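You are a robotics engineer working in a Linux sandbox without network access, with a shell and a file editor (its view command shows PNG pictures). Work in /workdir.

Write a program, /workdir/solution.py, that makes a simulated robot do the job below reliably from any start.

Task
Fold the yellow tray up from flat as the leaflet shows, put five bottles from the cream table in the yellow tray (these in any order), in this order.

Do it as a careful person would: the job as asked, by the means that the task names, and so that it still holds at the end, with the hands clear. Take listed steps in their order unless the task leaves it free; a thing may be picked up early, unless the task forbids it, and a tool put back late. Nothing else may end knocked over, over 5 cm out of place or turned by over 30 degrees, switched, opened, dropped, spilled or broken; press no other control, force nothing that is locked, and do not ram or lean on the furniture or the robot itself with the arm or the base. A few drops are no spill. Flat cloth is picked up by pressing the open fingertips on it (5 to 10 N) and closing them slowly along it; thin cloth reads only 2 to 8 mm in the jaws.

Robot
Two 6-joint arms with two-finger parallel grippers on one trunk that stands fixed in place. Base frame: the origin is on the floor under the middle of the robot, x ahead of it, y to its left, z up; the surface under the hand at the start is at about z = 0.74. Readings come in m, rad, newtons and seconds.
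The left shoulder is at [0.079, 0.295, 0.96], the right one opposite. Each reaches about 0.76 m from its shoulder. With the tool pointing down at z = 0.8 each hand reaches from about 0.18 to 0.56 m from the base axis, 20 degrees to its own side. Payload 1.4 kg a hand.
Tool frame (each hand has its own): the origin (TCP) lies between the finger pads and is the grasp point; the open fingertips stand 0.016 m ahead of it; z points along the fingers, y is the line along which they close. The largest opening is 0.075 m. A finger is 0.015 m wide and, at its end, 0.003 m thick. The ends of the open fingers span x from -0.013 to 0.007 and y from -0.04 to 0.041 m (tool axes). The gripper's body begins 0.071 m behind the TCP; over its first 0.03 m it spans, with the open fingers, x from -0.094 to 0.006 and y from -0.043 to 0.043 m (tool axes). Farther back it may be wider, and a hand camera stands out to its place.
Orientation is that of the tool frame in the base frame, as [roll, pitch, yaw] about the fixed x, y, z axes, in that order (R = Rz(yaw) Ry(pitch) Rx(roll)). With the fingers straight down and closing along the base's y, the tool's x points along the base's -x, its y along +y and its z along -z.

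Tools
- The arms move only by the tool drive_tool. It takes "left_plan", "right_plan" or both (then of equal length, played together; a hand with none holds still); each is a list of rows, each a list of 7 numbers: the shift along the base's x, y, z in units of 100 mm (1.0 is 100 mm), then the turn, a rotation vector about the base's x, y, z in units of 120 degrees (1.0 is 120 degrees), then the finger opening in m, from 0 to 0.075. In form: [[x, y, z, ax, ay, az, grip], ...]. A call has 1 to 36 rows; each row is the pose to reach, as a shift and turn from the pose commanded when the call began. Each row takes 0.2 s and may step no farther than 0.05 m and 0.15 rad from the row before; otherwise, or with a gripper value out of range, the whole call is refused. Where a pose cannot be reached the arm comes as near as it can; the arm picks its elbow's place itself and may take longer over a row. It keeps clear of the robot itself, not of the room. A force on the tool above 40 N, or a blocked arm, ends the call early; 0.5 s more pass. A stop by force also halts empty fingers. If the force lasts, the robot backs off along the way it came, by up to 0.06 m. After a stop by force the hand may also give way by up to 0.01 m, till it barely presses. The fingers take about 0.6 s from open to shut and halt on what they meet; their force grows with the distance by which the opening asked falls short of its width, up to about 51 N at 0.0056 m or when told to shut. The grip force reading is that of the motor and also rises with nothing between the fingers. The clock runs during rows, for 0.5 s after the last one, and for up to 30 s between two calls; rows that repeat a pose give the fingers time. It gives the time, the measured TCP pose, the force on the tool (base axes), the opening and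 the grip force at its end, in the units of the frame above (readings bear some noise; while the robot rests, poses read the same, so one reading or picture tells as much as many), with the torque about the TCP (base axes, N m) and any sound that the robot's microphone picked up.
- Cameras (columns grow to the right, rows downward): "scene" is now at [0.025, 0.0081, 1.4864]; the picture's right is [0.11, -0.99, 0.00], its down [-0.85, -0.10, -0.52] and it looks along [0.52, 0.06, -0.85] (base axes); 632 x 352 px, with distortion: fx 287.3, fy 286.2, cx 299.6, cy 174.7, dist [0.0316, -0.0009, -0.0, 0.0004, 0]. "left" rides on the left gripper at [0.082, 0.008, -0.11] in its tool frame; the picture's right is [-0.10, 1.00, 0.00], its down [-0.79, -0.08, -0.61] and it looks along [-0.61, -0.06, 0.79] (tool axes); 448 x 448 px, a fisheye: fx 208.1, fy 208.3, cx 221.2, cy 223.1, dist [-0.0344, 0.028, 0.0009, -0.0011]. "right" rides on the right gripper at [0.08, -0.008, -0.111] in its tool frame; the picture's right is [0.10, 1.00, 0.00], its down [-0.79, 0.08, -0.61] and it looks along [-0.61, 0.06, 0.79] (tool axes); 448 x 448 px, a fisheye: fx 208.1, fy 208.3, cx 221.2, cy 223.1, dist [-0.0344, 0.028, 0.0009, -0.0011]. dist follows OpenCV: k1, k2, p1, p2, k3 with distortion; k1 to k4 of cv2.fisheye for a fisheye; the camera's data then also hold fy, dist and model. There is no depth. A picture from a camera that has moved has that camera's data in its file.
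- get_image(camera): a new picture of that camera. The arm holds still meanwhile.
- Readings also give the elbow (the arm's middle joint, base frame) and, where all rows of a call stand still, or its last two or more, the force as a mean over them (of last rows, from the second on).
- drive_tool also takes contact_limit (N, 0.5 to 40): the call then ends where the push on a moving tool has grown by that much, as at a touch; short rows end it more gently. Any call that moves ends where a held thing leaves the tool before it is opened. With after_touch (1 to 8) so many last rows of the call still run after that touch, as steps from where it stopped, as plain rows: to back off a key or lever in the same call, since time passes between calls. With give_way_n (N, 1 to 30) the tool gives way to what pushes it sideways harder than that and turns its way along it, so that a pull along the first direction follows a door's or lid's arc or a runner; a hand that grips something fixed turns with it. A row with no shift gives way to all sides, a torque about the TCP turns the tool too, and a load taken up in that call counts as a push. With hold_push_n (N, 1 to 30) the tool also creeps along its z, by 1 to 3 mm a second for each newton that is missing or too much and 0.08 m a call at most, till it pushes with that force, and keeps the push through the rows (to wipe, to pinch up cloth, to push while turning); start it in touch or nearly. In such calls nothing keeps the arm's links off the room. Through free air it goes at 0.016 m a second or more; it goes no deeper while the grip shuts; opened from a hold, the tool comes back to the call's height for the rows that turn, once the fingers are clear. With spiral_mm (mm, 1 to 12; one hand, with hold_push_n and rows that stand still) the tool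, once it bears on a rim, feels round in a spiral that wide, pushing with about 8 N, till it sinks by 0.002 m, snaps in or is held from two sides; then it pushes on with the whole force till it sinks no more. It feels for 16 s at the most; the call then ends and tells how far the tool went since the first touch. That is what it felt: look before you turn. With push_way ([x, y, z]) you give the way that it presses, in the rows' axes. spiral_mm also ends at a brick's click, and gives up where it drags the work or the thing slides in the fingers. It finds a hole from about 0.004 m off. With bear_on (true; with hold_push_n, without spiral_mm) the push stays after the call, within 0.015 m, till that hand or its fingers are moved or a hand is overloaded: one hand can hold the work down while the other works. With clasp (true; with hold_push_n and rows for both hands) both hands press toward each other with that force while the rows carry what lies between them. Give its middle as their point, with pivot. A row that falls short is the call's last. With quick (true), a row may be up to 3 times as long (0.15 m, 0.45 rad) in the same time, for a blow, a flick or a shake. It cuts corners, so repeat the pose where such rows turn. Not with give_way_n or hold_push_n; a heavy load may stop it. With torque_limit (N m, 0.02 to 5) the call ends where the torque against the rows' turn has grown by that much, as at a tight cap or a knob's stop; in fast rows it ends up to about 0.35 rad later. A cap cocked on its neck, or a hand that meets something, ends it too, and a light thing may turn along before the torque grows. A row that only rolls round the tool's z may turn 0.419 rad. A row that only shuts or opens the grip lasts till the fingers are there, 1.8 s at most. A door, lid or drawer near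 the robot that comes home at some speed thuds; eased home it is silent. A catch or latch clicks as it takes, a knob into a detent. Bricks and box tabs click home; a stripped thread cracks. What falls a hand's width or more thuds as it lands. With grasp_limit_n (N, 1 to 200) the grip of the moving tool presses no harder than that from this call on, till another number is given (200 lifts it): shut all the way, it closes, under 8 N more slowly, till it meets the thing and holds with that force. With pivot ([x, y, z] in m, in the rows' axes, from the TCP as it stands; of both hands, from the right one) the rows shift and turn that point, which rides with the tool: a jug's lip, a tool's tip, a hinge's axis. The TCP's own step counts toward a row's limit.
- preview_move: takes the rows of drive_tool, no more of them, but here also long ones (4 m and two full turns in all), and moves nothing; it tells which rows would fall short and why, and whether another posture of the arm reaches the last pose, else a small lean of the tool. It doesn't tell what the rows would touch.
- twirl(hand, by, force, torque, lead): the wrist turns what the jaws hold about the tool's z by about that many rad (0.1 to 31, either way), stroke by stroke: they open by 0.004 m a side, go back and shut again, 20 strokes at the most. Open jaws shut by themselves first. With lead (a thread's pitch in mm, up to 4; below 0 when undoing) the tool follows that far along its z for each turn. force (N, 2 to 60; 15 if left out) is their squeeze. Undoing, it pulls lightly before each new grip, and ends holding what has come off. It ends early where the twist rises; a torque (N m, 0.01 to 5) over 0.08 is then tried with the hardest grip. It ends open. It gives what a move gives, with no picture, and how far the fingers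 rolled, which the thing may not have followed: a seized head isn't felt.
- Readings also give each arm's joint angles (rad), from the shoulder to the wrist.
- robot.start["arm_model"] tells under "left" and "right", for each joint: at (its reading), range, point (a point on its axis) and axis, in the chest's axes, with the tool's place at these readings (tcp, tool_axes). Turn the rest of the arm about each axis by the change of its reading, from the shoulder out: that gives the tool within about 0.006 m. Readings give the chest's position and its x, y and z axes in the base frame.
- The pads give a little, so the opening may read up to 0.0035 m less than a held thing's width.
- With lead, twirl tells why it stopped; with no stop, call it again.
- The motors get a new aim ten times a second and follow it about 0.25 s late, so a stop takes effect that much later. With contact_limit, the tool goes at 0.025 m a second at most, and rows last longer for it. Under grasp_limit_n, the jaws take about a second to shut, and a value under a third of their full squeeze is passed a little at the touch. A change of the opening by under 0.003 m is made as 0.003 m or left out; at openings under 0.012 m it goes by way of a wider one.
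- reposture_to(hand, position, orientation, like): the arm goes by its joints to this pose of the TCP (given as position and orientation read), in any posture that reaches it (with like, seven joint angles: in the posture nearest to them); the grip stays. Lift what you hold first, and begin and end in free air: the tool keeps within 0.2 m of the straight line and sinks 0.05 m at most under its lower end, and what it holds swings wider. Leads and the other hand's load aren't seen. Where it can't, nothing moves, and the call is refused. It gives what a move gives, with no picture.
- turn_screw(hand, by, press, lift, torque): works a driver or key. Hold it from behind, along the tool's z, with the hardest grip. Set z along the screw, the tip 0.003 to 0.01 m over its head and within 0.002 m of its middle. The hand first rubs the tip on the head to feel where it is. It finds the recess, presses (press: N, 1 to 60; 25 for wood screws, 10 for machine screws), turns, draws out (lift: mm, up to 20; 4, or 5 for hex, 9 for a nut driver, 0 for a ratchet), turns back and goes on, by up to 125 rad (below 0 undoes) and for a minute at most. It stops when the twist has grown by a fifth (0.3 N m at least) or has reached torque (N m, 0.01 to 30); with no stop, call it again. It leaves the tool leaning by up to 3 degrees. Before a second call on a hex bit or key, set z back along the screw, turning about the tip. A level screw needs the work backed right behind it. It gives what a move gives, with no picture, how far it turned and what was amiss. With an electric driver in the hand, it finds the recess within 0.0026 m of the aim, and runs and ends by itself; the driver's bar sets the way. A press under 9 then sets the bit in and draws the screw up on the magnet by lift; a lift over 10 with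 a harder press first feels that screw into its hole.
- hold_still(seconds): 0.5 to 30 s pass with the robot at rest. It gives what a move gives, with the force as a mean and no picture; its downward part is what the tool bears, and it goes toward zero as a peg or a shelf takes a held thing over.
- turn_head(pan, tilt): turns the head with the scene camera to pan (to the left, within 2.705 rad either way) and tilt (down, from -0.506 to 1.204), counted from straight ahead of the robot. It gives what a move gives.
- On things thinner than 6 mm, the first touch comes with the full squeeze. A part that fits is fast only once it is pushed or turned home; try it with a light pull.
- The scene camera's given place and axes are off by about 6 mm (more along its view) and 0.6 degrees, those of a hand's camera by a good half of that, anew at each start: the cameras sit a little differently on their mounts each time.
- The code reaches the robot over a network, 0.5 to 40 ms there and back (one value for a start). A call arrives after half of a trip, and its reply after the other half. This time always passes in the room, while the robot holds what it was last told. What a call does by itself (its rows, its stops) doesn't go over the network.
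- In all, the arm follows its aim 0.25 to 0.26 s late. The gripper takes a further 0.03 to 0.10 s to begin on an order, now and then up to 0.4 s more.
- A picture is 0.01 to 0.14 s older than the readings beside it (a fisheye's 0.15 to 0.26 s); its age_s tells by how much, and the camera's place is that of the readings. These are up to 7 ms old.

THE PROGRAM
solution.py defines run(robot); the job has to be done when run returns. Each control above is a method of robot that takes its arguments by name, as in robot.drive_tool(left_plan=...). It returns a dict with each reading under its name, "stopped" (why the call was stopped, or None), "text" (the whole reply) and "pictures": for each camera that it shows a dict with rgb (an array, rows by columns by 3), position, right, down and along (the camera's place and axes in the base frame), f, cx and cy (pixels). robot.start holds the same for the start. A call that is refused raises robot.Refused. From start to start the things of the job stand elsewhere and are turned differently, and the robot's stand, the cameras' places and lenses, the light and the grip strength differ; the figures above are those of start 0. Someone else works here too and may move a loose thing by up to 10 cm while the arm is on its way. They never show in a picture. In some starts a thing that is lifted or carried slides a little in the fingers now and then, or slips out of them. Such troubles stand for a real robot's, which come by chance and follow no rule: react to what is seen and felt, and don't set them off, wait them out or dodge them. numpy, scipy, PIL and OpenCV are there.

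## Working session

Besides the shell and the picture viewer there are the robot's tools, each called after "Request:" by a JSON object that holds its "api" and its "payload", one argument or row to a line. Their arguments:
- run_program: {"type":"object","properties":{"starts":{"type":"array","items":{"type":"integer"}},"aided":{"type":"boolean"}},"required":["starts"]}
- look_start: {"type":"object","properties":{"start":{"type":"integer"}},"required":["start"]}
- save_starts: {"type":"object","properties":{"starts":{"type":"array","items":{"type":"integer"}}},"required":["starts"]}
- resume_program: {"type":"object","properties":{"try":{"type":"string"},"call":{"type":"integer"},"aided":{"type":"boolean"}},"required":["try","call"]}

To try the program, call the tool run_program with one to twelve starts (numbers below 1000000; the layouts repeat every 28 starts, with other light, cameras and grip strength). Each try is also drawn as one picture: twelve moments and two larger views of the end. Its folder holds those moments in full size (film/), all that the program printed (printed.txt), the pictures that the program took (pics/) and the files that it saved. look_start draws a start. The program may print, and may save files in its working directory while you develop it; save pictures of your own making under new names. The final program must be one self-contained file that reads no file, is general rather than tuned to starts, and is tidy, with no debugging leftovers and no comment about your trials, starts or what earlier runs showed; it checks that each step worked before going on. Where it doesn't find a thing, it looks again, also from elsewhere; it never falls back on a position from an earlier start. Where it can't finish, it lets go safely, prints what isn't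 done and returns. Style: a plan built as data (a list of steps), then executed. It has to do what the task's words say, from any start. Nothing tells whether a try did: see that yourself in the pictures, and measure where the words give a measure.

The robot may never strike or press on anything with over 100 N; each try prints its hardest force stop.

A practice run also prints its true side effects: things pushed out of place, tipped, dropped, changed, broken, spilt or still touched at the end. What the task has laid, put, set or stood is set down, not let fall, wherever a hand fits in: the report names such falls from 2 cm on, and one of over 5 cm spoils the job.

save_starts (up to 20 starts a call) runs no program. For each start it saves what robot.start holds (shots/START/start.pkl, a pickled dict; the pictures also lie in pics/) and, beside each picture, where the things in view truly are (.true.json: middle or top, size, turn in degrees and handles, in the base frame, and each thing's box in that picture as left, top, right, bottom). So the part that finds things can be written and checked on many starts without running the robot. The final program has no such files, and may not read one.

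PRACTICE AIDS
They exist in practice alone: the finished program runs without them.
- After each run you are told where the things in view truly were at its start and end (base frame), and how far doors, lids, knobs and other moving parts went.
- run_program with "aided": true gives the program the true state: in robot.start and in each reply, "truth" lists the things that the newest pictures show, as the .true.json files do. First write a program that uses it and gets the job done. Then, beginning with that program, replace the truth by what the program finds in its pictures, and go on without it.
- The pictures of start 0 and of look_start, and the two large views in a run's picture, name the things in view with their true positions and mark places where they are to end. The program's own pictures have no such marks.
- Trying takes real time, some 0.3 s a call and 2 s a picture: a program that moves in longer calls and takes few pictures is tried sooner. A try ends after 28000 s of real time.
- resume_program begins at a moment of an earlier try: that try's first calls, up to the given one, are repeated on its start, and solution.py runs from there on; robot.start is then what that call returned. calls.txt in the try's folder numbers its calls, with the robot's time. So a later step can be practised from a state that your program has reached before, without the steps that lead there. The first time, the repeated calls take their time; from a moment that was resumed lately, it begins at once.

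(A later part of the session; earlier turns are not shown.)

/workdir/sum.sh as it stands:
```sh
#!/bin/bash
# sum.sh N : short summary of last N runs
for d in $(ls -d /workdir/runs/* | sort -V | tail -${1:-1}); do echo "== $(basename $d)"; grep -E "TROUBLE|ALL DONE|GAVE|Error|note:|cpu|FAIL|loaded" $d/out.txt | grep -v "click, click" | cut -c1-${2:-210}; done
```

```bash
cd /workdir; ./sum.sh 4; head -16 /tmp/mon.txt; ls -l --time-style=full-iso runs/075*/ck_0.pkl runs/075*/out.txt | awk '{print $7,$9}' | sort | cut -c1-8,19-
```

```text
== 075_start0
   note: 244 ['left hand out of reach, approached as far as the arm can: row 8 (row 8: the arm would meet the other arm; short by 0.014 m and 0.035 rad)']
!! TROUBLE 10 call 244 the left arm was stopped: out of reach | w+=78 e++=87 e+-=87 w-=90 e-+=88 e--=85 o+=93 t+=78 i+=101 o-=41 | w+=79 w-=89 e++=90 e-+=90 o+=90 t+=70 i+=108 e+-=86 e--=86 o-=38 t-=1 i-=1
   note: 246 ['the right forearm leant on something, up to 4 N']
!! TROUBLE 10 call 260 the end does not close flat | w+=78 e++=87 e+-=87 w-=90 e-+=88 e--=85 o+=90 t+=78 i+=101 o-=41 | w+=82 w-=91 e++=92 e-+=92 o+=16 t+=46 i+=97 e+-=86 e--=87 o-=37 t-=1 i-=1
!! TROUBLE 10 call 302 the end does not close flat | w+=78 e++=87 e+-=87 w-=90 e-+=88 e--=85 o+=90 t+=78 i+=101 o-=41 | w+=81 w-=89 e++=93 e-+=93 o+=23 t+=55 i+=64 e+-=86 e--=86 o-=37 t-=1 i-=1
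!! TROUBLE 10 call 344 the end does not close flat | w+=78 e++=87 e+-=87 w-=90 e-+=88 e--=85 o+=90 t+=78 i+=101 o-=41 | w+=81 w-=89 e++=93 e-+=93 o+=22 t+=55 i+=64 e+-=86 e--=86 o-=36 t-=1 i-=1
GAVE UP
cpu 74 s
== 075_start8
  fit 154 FAIL [[91, 59], [119, 42]] moved [0. 0.] 0.0  | 
!! TROUBLE 4 call 154 the tray did not follow the hand | w+=112 e++=2 w-=90 e--=10 | w+=88 w-=82 e++=38 e-+=-1 o+=2 e--=11
  fit 161 FAIL [[160, 57]] moved [0. 0.] 0.0  | w+=53
!! TROUBLE 1 call 161 the right camera does not show the tray as expected | w+=112 e++=2 w-=23 e--=10 | w+=53 w-=82 e++=38 e-+=-1 e--=11
  fit 167 FAIL [[159, 56]] moved [0. 0.] 0.0  | 
!! TROUBLE 1 call 167 the right camera does not show the tray as expected | w+=112 e++=2 w-=23 e--=10 | w+=53 w-=82 e++=38 e-+=-1 e--=11
  fit 173 FAIL [[160, 63]] moved [0. 0.] 0.0  | 
!! TROUBLE 1 call 173 the right camera does not show the tray as expected | w+=112 e++=2 w-=23 e--=10 | w+=53 w-=82 e++=38 e-+=-1 e--=11
  fit 179 FAIL [[161, 63]] moved [0. 0.] 0.0  | 
!! TROUBLE 1 call 179 the right camera does not show the tray as expected | w+=112 e++=2 w-=23 e--=10 | w+=53 w-=82 e++=38 e-+=-1 e--=11
GAVE UP
cpu 87 s
== 075_start14
!! TROUBLE 1 call 43 no way was found to move a bottle |  | 
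!! TROUBLE 1 call 47 no way was found to move a bottle |  | 
!! TROUBLE 1 call 50 no way was found to move a bottle |  | 
!! TROUBLE 1 call 53 no way was found to move a bottle |  | 
GAVE UP
cpu 44 s
== 075_start25
   note: 53 ['stopped in row 14 (right hand): the arm was blocked (hand on something outside); the commanded pose is now the measured one']
!! TROUBLE 1 call 53 the right arm was stopped: stopped in row 14 (right hand): the arm was blocked (hand on something outside); the commanded pose is now the measured one |  | 
   note: 62 ['stopped in row 14 (right hand): the arm was blocked (hand on something outside); the commanded pose is now the measured one']
!! TROUBLE 1 call 62 the right arm was stopped: stopped in row 14 (right hand): the arm was blocked (hand on something outside); the commanded pose is now the measured one |  | 
   note: 71 ['stopped in row 14 (right hand): the arm was blocked (hand on something outside); the commanded pose is now the measured one']
!! TROUBLE 1 call 71 the right arm was stopped: stopped in row 14 (right hand): the arm was blocked (hand on something outside); the commanded pose is now the measured one |  | 
   note: 80 ['stopped in row 14 (right hand): the arm was blocked (hand on something outside); the commanded pose is now the measured one']
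!! TROUBLE 1 call 80 the right arm was stopped: stopped in row 14 (right hand): the arm was blocked (hand on something outside); the commanded pose is now the measured one |  | 
GAVE UP
cpu 67 s
15:02:17
%Cpu(s):  0.0 us,  4.8 sy,  0.0 ni, 95.2 id,  0.0 wa,  0.0 hi,  0.0 si,  0.0 st 
  436 root      20   0   20624  14940   5548 S   9.9   0.4   2:41.92 python3.13
 9038 agent     20   0    8484   5568   3308 R   4.9   0.1   0:00.01 top
    1 root      10 -10   68544  16560   9140 S   0.0   0.4   0:29.88 process_a+
    2 root      20   0       0      0      0 S   0.0   0.0   0:00.01 kthreadd
    3 root      20   0       0      0      0 S   0.0   0.0   0:00.00 pool_work+
    4 root       0 -20       0      0      0 I   0.0   0.0   0:00.00 kworker/R+
15:03:57
%Cpu(s):100.0 us,  0.0 sy,  0.0 ni,  0.0 id,  0.0 wa,  0.0 hi,  0.0 si,  0.0 st 
 9011 agent     20   0  549772 130744  62800 R  74.2   3.2   0:20.92 python3.13
 9020 agent     20   0  591444 172284  62908 R  69.3   4.2   0:14.30 python3.13
 9028 agent     20   0  610392 191140  62972 R  49.5   4.7   0:12.56 python3.13
    1 root      10 -10   68252  16392   9140 S   0.0   0.4   0:30.23 process_a+
    2 root      20   0       0      0      0 S   0.0   0.0   0:00.01 kthreadd
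    3 root      20   0       0      0      0 S   0.0   0.0   0:00.00 pool_work+
15:03:49 runs/075_start25/ck_0.pkl
15:03:56 runs/075_start14/ck_0.pkl
15:03:57 runs/075_start8/ck_0.pkl
15:04:03 runs/075_start0/ck_0.pkl
15:05:25 runs/075_start14/out.txt
15:07:22 runs/075_start25/out.txt
15:15:37 runs/075_start8/out.txt
15:22:29 runs/075_start0/out.txt
```

```bash
cd /workdir && ls && wc -l src/*.py
```

```text
__pycache__
ctx.sh
dev
mk.sh
mk2.sh
mk3.sh
old
out.sh
outs.sh
pics
res.sh
runs
shots
solution.py
src
start0
sum.sh
tmp
   74 src/a_math.py
   93 src/b_kin.py
   98 src/c_cam.py
  173 src/d_rig.py
  141 src/e_tray.py
  167 src/f_sight.py
  159 src/g_room.py
  308 src/h_moves.py
  226 src/i_job.py
  424 src/j_steps.py
   36 src/k_plan.py
 1899 total
```

```bash
cd /workdir && cat src/a_math.py src/b_kin.py src/c_cam.py src/d_rig.py
```

```text
"""Fold a roll-end card tray up from flat and stand five bottles in it."""
import contextlib
import functools
import itertools
import math
import re

import cv2
import numpy as np
from scipy.ndimage import map_coordinates
from scipy.optimize import least_squares
from scipy.spatial.transform import Rotation

A = np.array
X, Y, UP = np.eye(3)
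DOWN = np.diag([-1., 1., -1.])
SIDES = ('left', 'right')
OTHER = {'left': 'right', 'right': 'left'}


class Trouble(Exception):
    """A step did not go as planned."""


# ---------------------------------------------------------------- geometry

def unit(v):
    v = A(v, float)
    return v / length(v)[..., None]


def turn(vector):
    return cv2.Rodrigues(A(vector, float))[0]


def about(axis, degrees):
    return turn(A(axis) * math.radians(degrees))


def rotvec(R):
    return Rotation.from_matrix(R).as_rotvec()


def square(M):
    """The rotation nearest to M."""
    u, _, vt = np.linalg.svd(M)
    return u @ vt


def swing(start, degrees, toward=UP):
    """The direction start, swung toward another that is square to it."""
    return start * math.cos(math.radians(degrees)) + toward * math.sin(math.radians(degrees))


def aimed(azimuth, lean, roll=0):
    """Fingers down, leaning toward the azimuth, the camera on the low side unless rolled."""
    return about(UP, azimuth) @ about(Y, -lean) @ about(UP, roll) @ DOWN


def wrap(angle):
    return (angle + np.pi) % (2 * np.pi) - np.pi


def dot(a, b):
    return np.einsum('...i,...i', a, b)


def length(v):
    return np.sqrt(dot(v, v))


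def box_distance(points, low, high):
    return length(points - np.clip(points, low, high))


# ---------------------------------------------------------------- the arms' kinematics and bulk

JOINTS = [0, 1, 3, 4, 5, 6]
# Spheres (x, y, z, radius) that cover a finger, y counted outward from its pad, and the rest of a hand.
FINGER = A([(x, y, z, r) for z, y, r, xs in (
    (14.5, .7, 1.5, (6, 0, -5)), (8, 1.5, 2.5, (5, -3, -11)), (0, 2.5, 3.5, (4, -7, -17)),
    (-14, 4.5, 6, (2, -13, -28)), (-32, 8, 9, (-1, -22, -42)), (-52, 14, 15, (-6, -30, -55, -80))) for x in xs]) / 1000
PALM = A([(x, y, -78, 20) for x in (-10, -45, -80) for y in (-28, 0, 28)]
         + [(-44, 0, z, 33) for z in (-110, -140, -170, -200)]
         + [(25, 0, -120, 14), (52, 0, -120, 14), (82, 0, -115, 26)]) / 1000
HAND = 2 * len(FINGER) + len(PALM)
RADII = np.r_[FINGER[:, 3], FINGER[:, 3], PALM[:, 3], .034, [.042] * 6]


def hand_spheres(p, R, grip):
    half = np.broadcast_to(A(grip, float) / 2, p.shape[:-1])[..., None, None]
    finger = FINGER[:, :3] + half * Y
    local = np.concatenate([finger, finger * [1, -1, 1], PALM[:, :3] + 0 * half], -2)
    return p[..., None, :] + local @ np.swapaxes(R, -1, -2)


class Chain:
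    """Forward and inverse kinematics of one arm; all methods take stacks of poses too."""

    def __init__(self, model, origin, axes):
        self.at = A(model['at'])[JOINTS]
        self.range = A(model['range'])[JOINTS]
        self.points = origin + A(model['point'])[JOINTS] @ axes
        self.axes = unit(A(model['axis'])[JOINTS] @ axes)
        self.tcp = origin + A(model['tcp']) @ axes
        self.R = square((A(model['tool_axes']) @ axes).T)
        self.skew = A([np.cross(np.eye(3), axis) for axis in self.axes])
        P = self.points
        wrist = P[5] + self.axes[5] * ((P[4] - P[5]) @ self.axes[5])
        self.wrist = self.R.T @ (wrist - self.tcp)
        self.links = [np.linalg.norm(a - b) for a, b in ((P[1], P[2]), (P[2], P[3]), (P[3], wrist))]
        self.shoulder = np.hypot(*(P[1] - P[0])[:2]), P[1][2]
        self.zero = self.angles(self.tcp, self.R)[0]
        slopes = wrap(self.angles(*self.fk(self.at + .01 * np.eye(6))[:2])[0] - self.zero) / .01
        self.to_joints = np.linalg.inv(np.round(slopes))

    def fk(self, q):
        """Tool place and axes, and each joint's point and axis."""
        q = A(q, float) - self.at
        R, t, points, axes = np.eye(3), np.zeros(3), [], []
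        for i, K in enumerate(self.skew):
            points.append(R @ self.points[i] + t)
            axes.append(R @ self.axes[i])
            a = q[..., i, None, None]
            R = R @ (np.eye(3) + np.sin(a) * K + (1 - np.cos(a)) * (K @ K))
            t = points[-1] - R @ self.points[i]
        return (R @ self.tcp + t, R @ self.R,
                np.stack(np.broadcast_arrays(*points), -2), np.stack(np.broadcast_arrays(*axes), -2))

    def angles(self, p, R):
        """The posture as plain geometric angles, and how much reach is left."""
        upper, fore, drop = self.links
        w = p + R @ self.wrist - self.points[0]
        heading = np.arctan2(w[..., 1], w[..., 0])
        out = np.stack([np.cos(heading), np.sin(heading), 0 * heading], -1)
        side, z = np.cross(UP, out), R[..., :, 2]
        pitch = np.arctan2(dot(z, out), -z[..., 2])
        r = dot(w, out) - drop * np.sin(pitch) - self.shoulder[0]
        h = w[..., 2] + self.points[0][2] + drop * np.cos(pitch) - self.shoulder[1]
        d = np.hypot(r, h)
        a = np.arccos(np.clip((upper ** 2 + d ** 2 - fore ** 2) / (2 * upper * d), -1, 1))
        b = np.arccos(np.clip((fore ** 2 + d ** 2 - upper ** 2) / (2 * fore * d), -1, 1))
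        ahead = unit(np.cross(z, side))
        roll = np.arctan2(dot(R[..., :, 1], ahead), -dot(R[..., :, 0], ahead))
        rise = np.arctan2(h, r)
        return np.stack([heading, rise + a, rise - b, pitch, np.arcsin(np.clip(dot(z, side), -1, 1)), roll], -1), upper + fore - d

    def ik(self, p, R):
        """Joint angles, and the room left to the nearest limit (rad; below 0 is out of reach)."""
        angles, slack = self.angles(p, R)
        q = self.at + wrap(angles - self.zero) @ self.to_joints
        q[..., 5] = wrap(q[..., 5])
        room = np.minimum(q - self.range[:, 0], self.range[:, 1] - q).min(-1)
        return q, np.minimum(room, 10 * slack)

    def spheres(self, q, grip):
        """Centres of the spheres (see RADII) that cover hand and forearm."""
        p, R, P, _ = self.fk(q)
        fore = P[..., 3:4, :] + (P[..., 2:3, :] - P[..., 3:4, :]) * np.linspace(0, 1, 6)[:, None]
        return np.concatenate([hand_spheres(p, R, grip), P[..., 4:5, :], fore], -2)


def apart(a, b):
    """Least gap between two arms' spheres."""
    squares = dot(a, a)[..., :, None] + dot(b, b)[..., None, :] - 2 * a @ np.swapaxes(b, -1, -2)
    return ((np.sqrt(abs(squares)) - RADII).min(-1) - RADII).min(-1)


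# ---------------------------------------------------------------- cameras

class Camera:
    """A picture with its lens and its place in the base frame."""

    def __init__(self, picture):
        self.rgb = picture['rgb']
        self.p = A(picture['position'], float)
        self.R = square(A([picture['right'], picture['down'], picture['along']]).T)
        self.f = A([picture['f'], picture.get('fy', picture['f'])])
        self.centre = A([picture['cx'], picture['cy']])
        self.dist = A(picture.get('dist', [0] * 5), float)
        self.fisheye = picture.get('model') == 'fisheye'
        self.doubt = A([.006] * 3 + [.01] * 3)          # of its place (m) and axes (rad)
        self.read_colours()

    def read_colours(self):
        """Maps of each pixel's colour, and of whether it shows card or the robot."""
        smooth = cv2.GaussianBlur(self.rgb.astype(np.float32), (0, 0), .6)
        red, green, blue = np.moveaxis(smooth, -1, 0)
        self.light = (red + green) / 2
        self.yellow = self.light - blue
        self.card = ramp(self.yellow / (self.light + 8), .38, .53) * (green > .58 * red) * (red > .9 * green)
        self.hues = [3 * (red - green) / (red + green + 30), 2 * self.yellow / (self.light + blue + 30), .6 * np.log(self.light + 10)]
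        dark = ((smooth.max(2) < 95) & (np.ptp(smooth, axis=2) < 16)).astype(np.uint8)
        self.hidden = grown(cv2.morphologyEx(dark, cv2.MORPH_OPEN, np.ones((7, 7), np.uint8)), 2)
        self.arms = np.zeros_like(dark)

    def hide(self, centres, radii):
        """Mark what lies behind these spheres."""
        distances = np.linalg.norm(centres - self.p, axis=1)
        ahead = (centres - self.p) @ self.R[:, 2] > .15 * distances
        for pixel, radius in zip(self.project(centres[ahead]), (self.f[0] * radii / distances)[ahead]):
            cv2.circle(self.arms, tuple(int(c) for c in pixel), int(radius + 2), 1, -1)
        self.hidden |= self.arms

    def project(self, points, p=None, R=None):
        """Pixels of points, seen from the camera's place or from another."""
        v = (A(points, float) - (self.p if p is None else p)) @ (self.R if R is None else R)
        d = self.dist
        if self.fisheye:
            r = np.hypot(v[..., 0], v[..., 1]) + 1e-12
            angle = np.minimum(np.arctan2(r, v[..., 2]), 1.7)
            xy = v[..., :2] * (angle * np.polyval([*d[3::-1], 1], angle ** 2) / r)[..., None]
        else:
            x, y = np.moveaxis(np.clip(v[..., :2] / np.maximum(v[..., 2:], 1e-3), -3, 3), -1, 0)
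            r = x * x + y * y
            k = 1 + r * (d[0] + r * (d[1] + r * d[4]))
            xy = np.stack([x * k + 2 * d[2] * x * y + d[3] * (r + 2 * x * x),
                           y * k + 2 * d[3] * x * y + d[2] * (r + 2 * y * y)], -1)
        return xy * self.f + self.centre

    def rays(self, pixels):
        xy = (A(pixels, float) - self.centre) / self.f
        if self.fisheye:
            r = angle = np.hypot(xy[..., 0], xy[..., 1]) + 1e-12
            for _ in range(12):
                angle = r / np.polyval([*self.dist[3::-1], 1], angle ** 2)
            v = np.concatenate([xy * (np.sin(angle) / r)[..., None], np.cos(angle)[..., None]], -1)
        else:
            xy = cv2.undistortPoints(xy.reshape(-1, 1, 2), np.eye(3), self.dist).reshape(xy.shape)
            v = unit(np.concatenate([xy, np.ones_like(xy[..., :1])], -1))
        return v @ self.R.T

    def at_height(self, pixels, z):
        rays = self.rays(pixels)
        return self.p + rays * ((z - self.p[2]) / rays[..., 2])[..., None]


def ramp(value, low, high):
    return np.clip((value - low) / (high - low), 0, 1)


def grown(mask, cells):
    return cv2.dilate(mask.astype(np.uint8), cv2.getStructuringElement(cv2.MORPH_ELLIPSE, (2 * cells + 1,) * 2))


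def sample(image, pixels, outside=0., order=1):
    return map_coordinates(image, [pixels[..., 1], pixels[..., 0]], order=order, cval=outside)


def fingertip_pixel(camera, guess):
    """The upper end of the dark finger near a pixel, or None."""
    x0, y0 = np.round(guess).astype(int) - 16
    zoom = 6
    patch = camera.rgb[y0:y0 + 40, x0:x0 + 33].max(2).astype(np.float32)
    patch = cv2.resize(patch, None, fx=zoom, fy=zoom, interpolation=cv2.INTER_CUBIC)
    dark, light = np.percentile(patch, [4, 70])
    count, labels, stats, _ = cv2.connectedComponentsWithStats((patch < dark + .45 * (light - dark)).astype(np.uint8))
    if count < 2:
        return None
    ys, xs = np.nonzero(labels == 1 + np.argmax(stats[1:, 4]))
    end = ys < ys.min() + 2 * zoom
    if ys.min() == 0 or np.ptp(xs[end]) > 8 * zoom:
        return None
    return A([x0, y0]) + (A([xs[end].mean(), ys.min()]) + .5) / zoom - .5


# ---------------------------------------------------------------- moving the soft arms

OPEN = .075
TIP = A([0, 0, .016])
STIFFNESS = A([80., 80, 80, 10, 10, 10])                # N m / rad
FRICTION = A([.005, .015, .008, .012, .010, .007])      # rad by which a joint trails its command
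NO_FORCE = np.zeros(3)


class Way:
    """A waypoint: where a point of the tool is to be, the force that it exerts there, and the creases' angles by then."""

    def __init__(self, p, R, grip, force=NO_FORCE, tool=TIP, rows=1, shape=None):
        self.p, self.R, self.grip, self.force = A(p, float), R, grip, A(force, float)
        self.tool, self.rows, self.shape = tool, rows, shape or {}

    @property
    def tcp(self):
        return self.p - self.R @ self.tool

    def but(self, shift=0, **changes):
        return Way(**{**vars(self), 'p': self.p + shift, **changes})


def trace(start, ways, step=.03, turn_step=.1):
    """TCP places, axes, openings, forces and tool points along straight lines through the waypoints."""
    rows = []
    tcp, R, grip, force = start.tcp, start.R, start.grip, start.force
    for way in ways:
        first, spin = tcp + R @ way.tool, rotvec(way.R @ R.T)
        count = max(way.rows, math.ceil(max(np.linalg.norm(way.p - first) / step, np.linalg.norm(spin) / turn_step) - .05))
        for f in np.arange(1, count + 1) / count:
            axes = turn(spin * f) @ R
            rows.append((first + (way.p - first) * f - axes @ way.tool, axes, grip + (way.grip - grip) * f,
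                         force + (way.force - force) * f, way.tool))
        tcp, R, grip, force, _ = rows[-1]
    return [A(column) for column in zip(*rows)]


class Arm:
    """One arm: its readings, its goal, and what the hand camera has taught about its errors."""

    def __init__(self, side, start):
        self.side, self.sign = side, 1 if side == 'left' else -1
        self.chain = Chain(start['arm_model'][side], A(start['chest position']), A(start['chest axes']))
        self.read = self.goal = self.order = self.chain.at
        self.grip = self.width = start[side + '_grip_width']
        self.force, self.heading = NO_FORCE, np.zeros(6)
        self.offset, self.play, self.friction = np.zeros(6), np.full(6, .005), FRICTION
        self.mount, self.mount_shift, self.mount_turn = None, np.zeros(3), np.zeros(3)
        self.error, self.doubt = np.zeros(3), A([.02] * 3 + [.07] * 3)
        self.in_step = True

    def joints(self):
        return self.read + self.offset - self.play * self.heading

    def pose(self):
        return self.chain.fk(self.joints())[:2]

    def mounted(self, shift=None, twist=None):
        """The hand camera's true place and axes in the tool frame."""
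        shift, twist = (self.mount_shift, self.mount_turn) if shift is None else (shift, twist)
        return TIP + turn(twist) @ (self.mount[0] + shift - TIP), turn(twist) @ self.mount[1]

    def point(self, tool=TIP):
        p, R = self.pose()
        return p + R @ tool

    def aim(self, tool=TIP):
        """The waypoint last driven to."""
        p, R = self.chain.fk(self.goal)[:2]
        return Way(p + R @ tool, R, self.grip, self.force, tool)

    def levers(self, q, tool):
        p, R, points, axes = self.chain.fk(q)
        return np.cross(axes, (p + (R @ tool[..., None])[..., 0])[..., None, :] - points)

    def felt(self, tool=TIP):
        """The force that the tool exerts, from how far the joints stand off their commands."""
        weight = 1 / (STIFFNESS * FRICTION)
        torque = STIFFNESS * (self.order - self.read - self.friction * self.heading)
        return np.linalg.lstsq(self.levers(self.joints(), tool) * weight[:, None], torque * weight, rcond=None)[0]

    def spheres(self):
        return self.chain.spheres(self.joints(), self.grip)


class Rig:
    """The robot's controls, with the joints' give, friction and offsets made up for."""

    def __init__(self, robot):
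        self.robot = robot
        self.arms = {side: Arm(side, robot.start) for side in SIDES}
        self.reply, self.clicks, self.scene = robot.start, 0, None

    def note(self, reply):
        if 'left_position' in reply:
            self.reply = reply
            for side, arm in self.arms.items():
                arm.read, arm.width = A(reply[side + '_joint angles'])[JOINTS], reply[side + '_grip_width']
        self.clicks += 'click' in reply['text']
        return reply

    def move(self, side, ways, step=.03, turn_step=.1, **options):
        arm = self.arms[side]
        p, R, grips, forces, tools = trace(arm.aim(), ways, step, turn_step)
        q, room = arm.chain.ik(p, R)
        if room.min() < -.05:
            raise Trouble(f'the {side} hand cannot reach that far')
        self.drive(side, q, grips, (arm.levers(q, tools) @ forces[..., None])[..., 0], forces, **options)

    def drive(self, side, path, grips, torques, forces, carrying=False, **options):
        """Follow a path of joint angles."""
        arm = self.arms[side]
        steps, lapses = list(zip(path, grips, torques, forces)), 0
        while steps:
            rows, goal, heading, order = [], arm.goal, arm.heading, arm.order
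            for index, (q, grip, torque, force) in enumerate(steps):
                heading = np.clip(heading + (q - goal) / .003, -1, 1)
                target = q - arm.offset + heading * (arm.friction + arm.play) + torque / STIFFNESS
                target = np.clip(target, arm.chain.range[:, 0] + .005, arm.chain.range[:, 1] - .005)
                (p0, p1), (R0, R1) = arm.chain.fk([order, target])[:2]
                count = math.ceil(max(np.linalg.norm(p1 - p0) / .045, np.linalg.norm(rotvec(R1 @ R0.T)) / .14, .1))
                if len(rows) + count > 36:
                    break
                rows += [(order + (target - order) * k / count, q, heading, grip, force, index) for k in range(1, count + 1)]
                goal, order = q, target
            p, R = arm.chain.fk([arm.order] + [row[0] for row in rows])[:2]
            plan = np.c_[(p[1:] - p[0]) * 10, rotvec(R[1:] @ R[0].T) / math.radians(120),
                         np.clip([row[3] for row in rows], 0, OPEN)]
            reply = self.note(self.robot.drive_tool(**{side + '_plan': plan.tolist()}, **options))
            stop = reply['stopped'] or ('out of reach' if 'out of reach' in reply['text'] else None)
            where = re.search(r'row (\d+)', stop or '')
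            arm.order, arm.goal, arm.heading, arm.grip, arm.force, index = rows[min(int(where[1]), len(rows)) - 1 if where else -1]
            steps = steps[index + (not stop):]
            if stop:
                arm.order, arm.goal, arm.force, arm.in_step = arm.read, arm.joints(), NO_FORCE, False
                lapses += 1
                if 'left the tool' not in stop or carrying or lapses > 3:
                    raise Trouble(f'the {side} arm was stopped: {stop}')
                self.get_in_step(side)

    def get_in_step(self, side):
        """After a stop the commanded pose is unknown; command it anew."""
        arm = self.arms[side]
        p, R = arm.chain.fk(arm.order)[:2]
        try:
            self.note(self.robot.reposture_to(hand=side, position=p.tolist(), like=np.insert(arm.order, 2, 0).tolist(),
                                              orientation=Rotation.from_matrix(R).as_euler('xyz').tolist()))
            arm.in_step = True
        except self.robot.Refused:
            pass

    def wait(self, seconds):
        self.note(self.robot.hold_still(seconds=seconds))

    def picture(self, name):
        camera = Camera(self.note(self.robot.get_image(camera=name))['pictures'][name])
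        if name in SIDES:
            arm = self.arms[name]
            R = Rotation.from_euler('xyz', self.reply[name + '_orientation']).as_matrix()
            arm.mount = R.T @ (camera.p - self.reply[name + '_position']), R.T @ camera.R
            camera.read, camera.heading, camera.doubt = arm.read, arm.heading, arm.doubt
            (p, R), (place, axes) = arm.pose(), arm.mounted()
            camera.p, camera.R = p + R @ place, R @ axes
        elif self.scene:
            camera.p, camera.R, camera.doubt = *self.scene, A([.002] * 3 + [.003] * 3)
        for side, arm in self.arms.items():
            if side != name:
                camera.hide(arm.spheres(), RADII * 1.2)
        return camera
```

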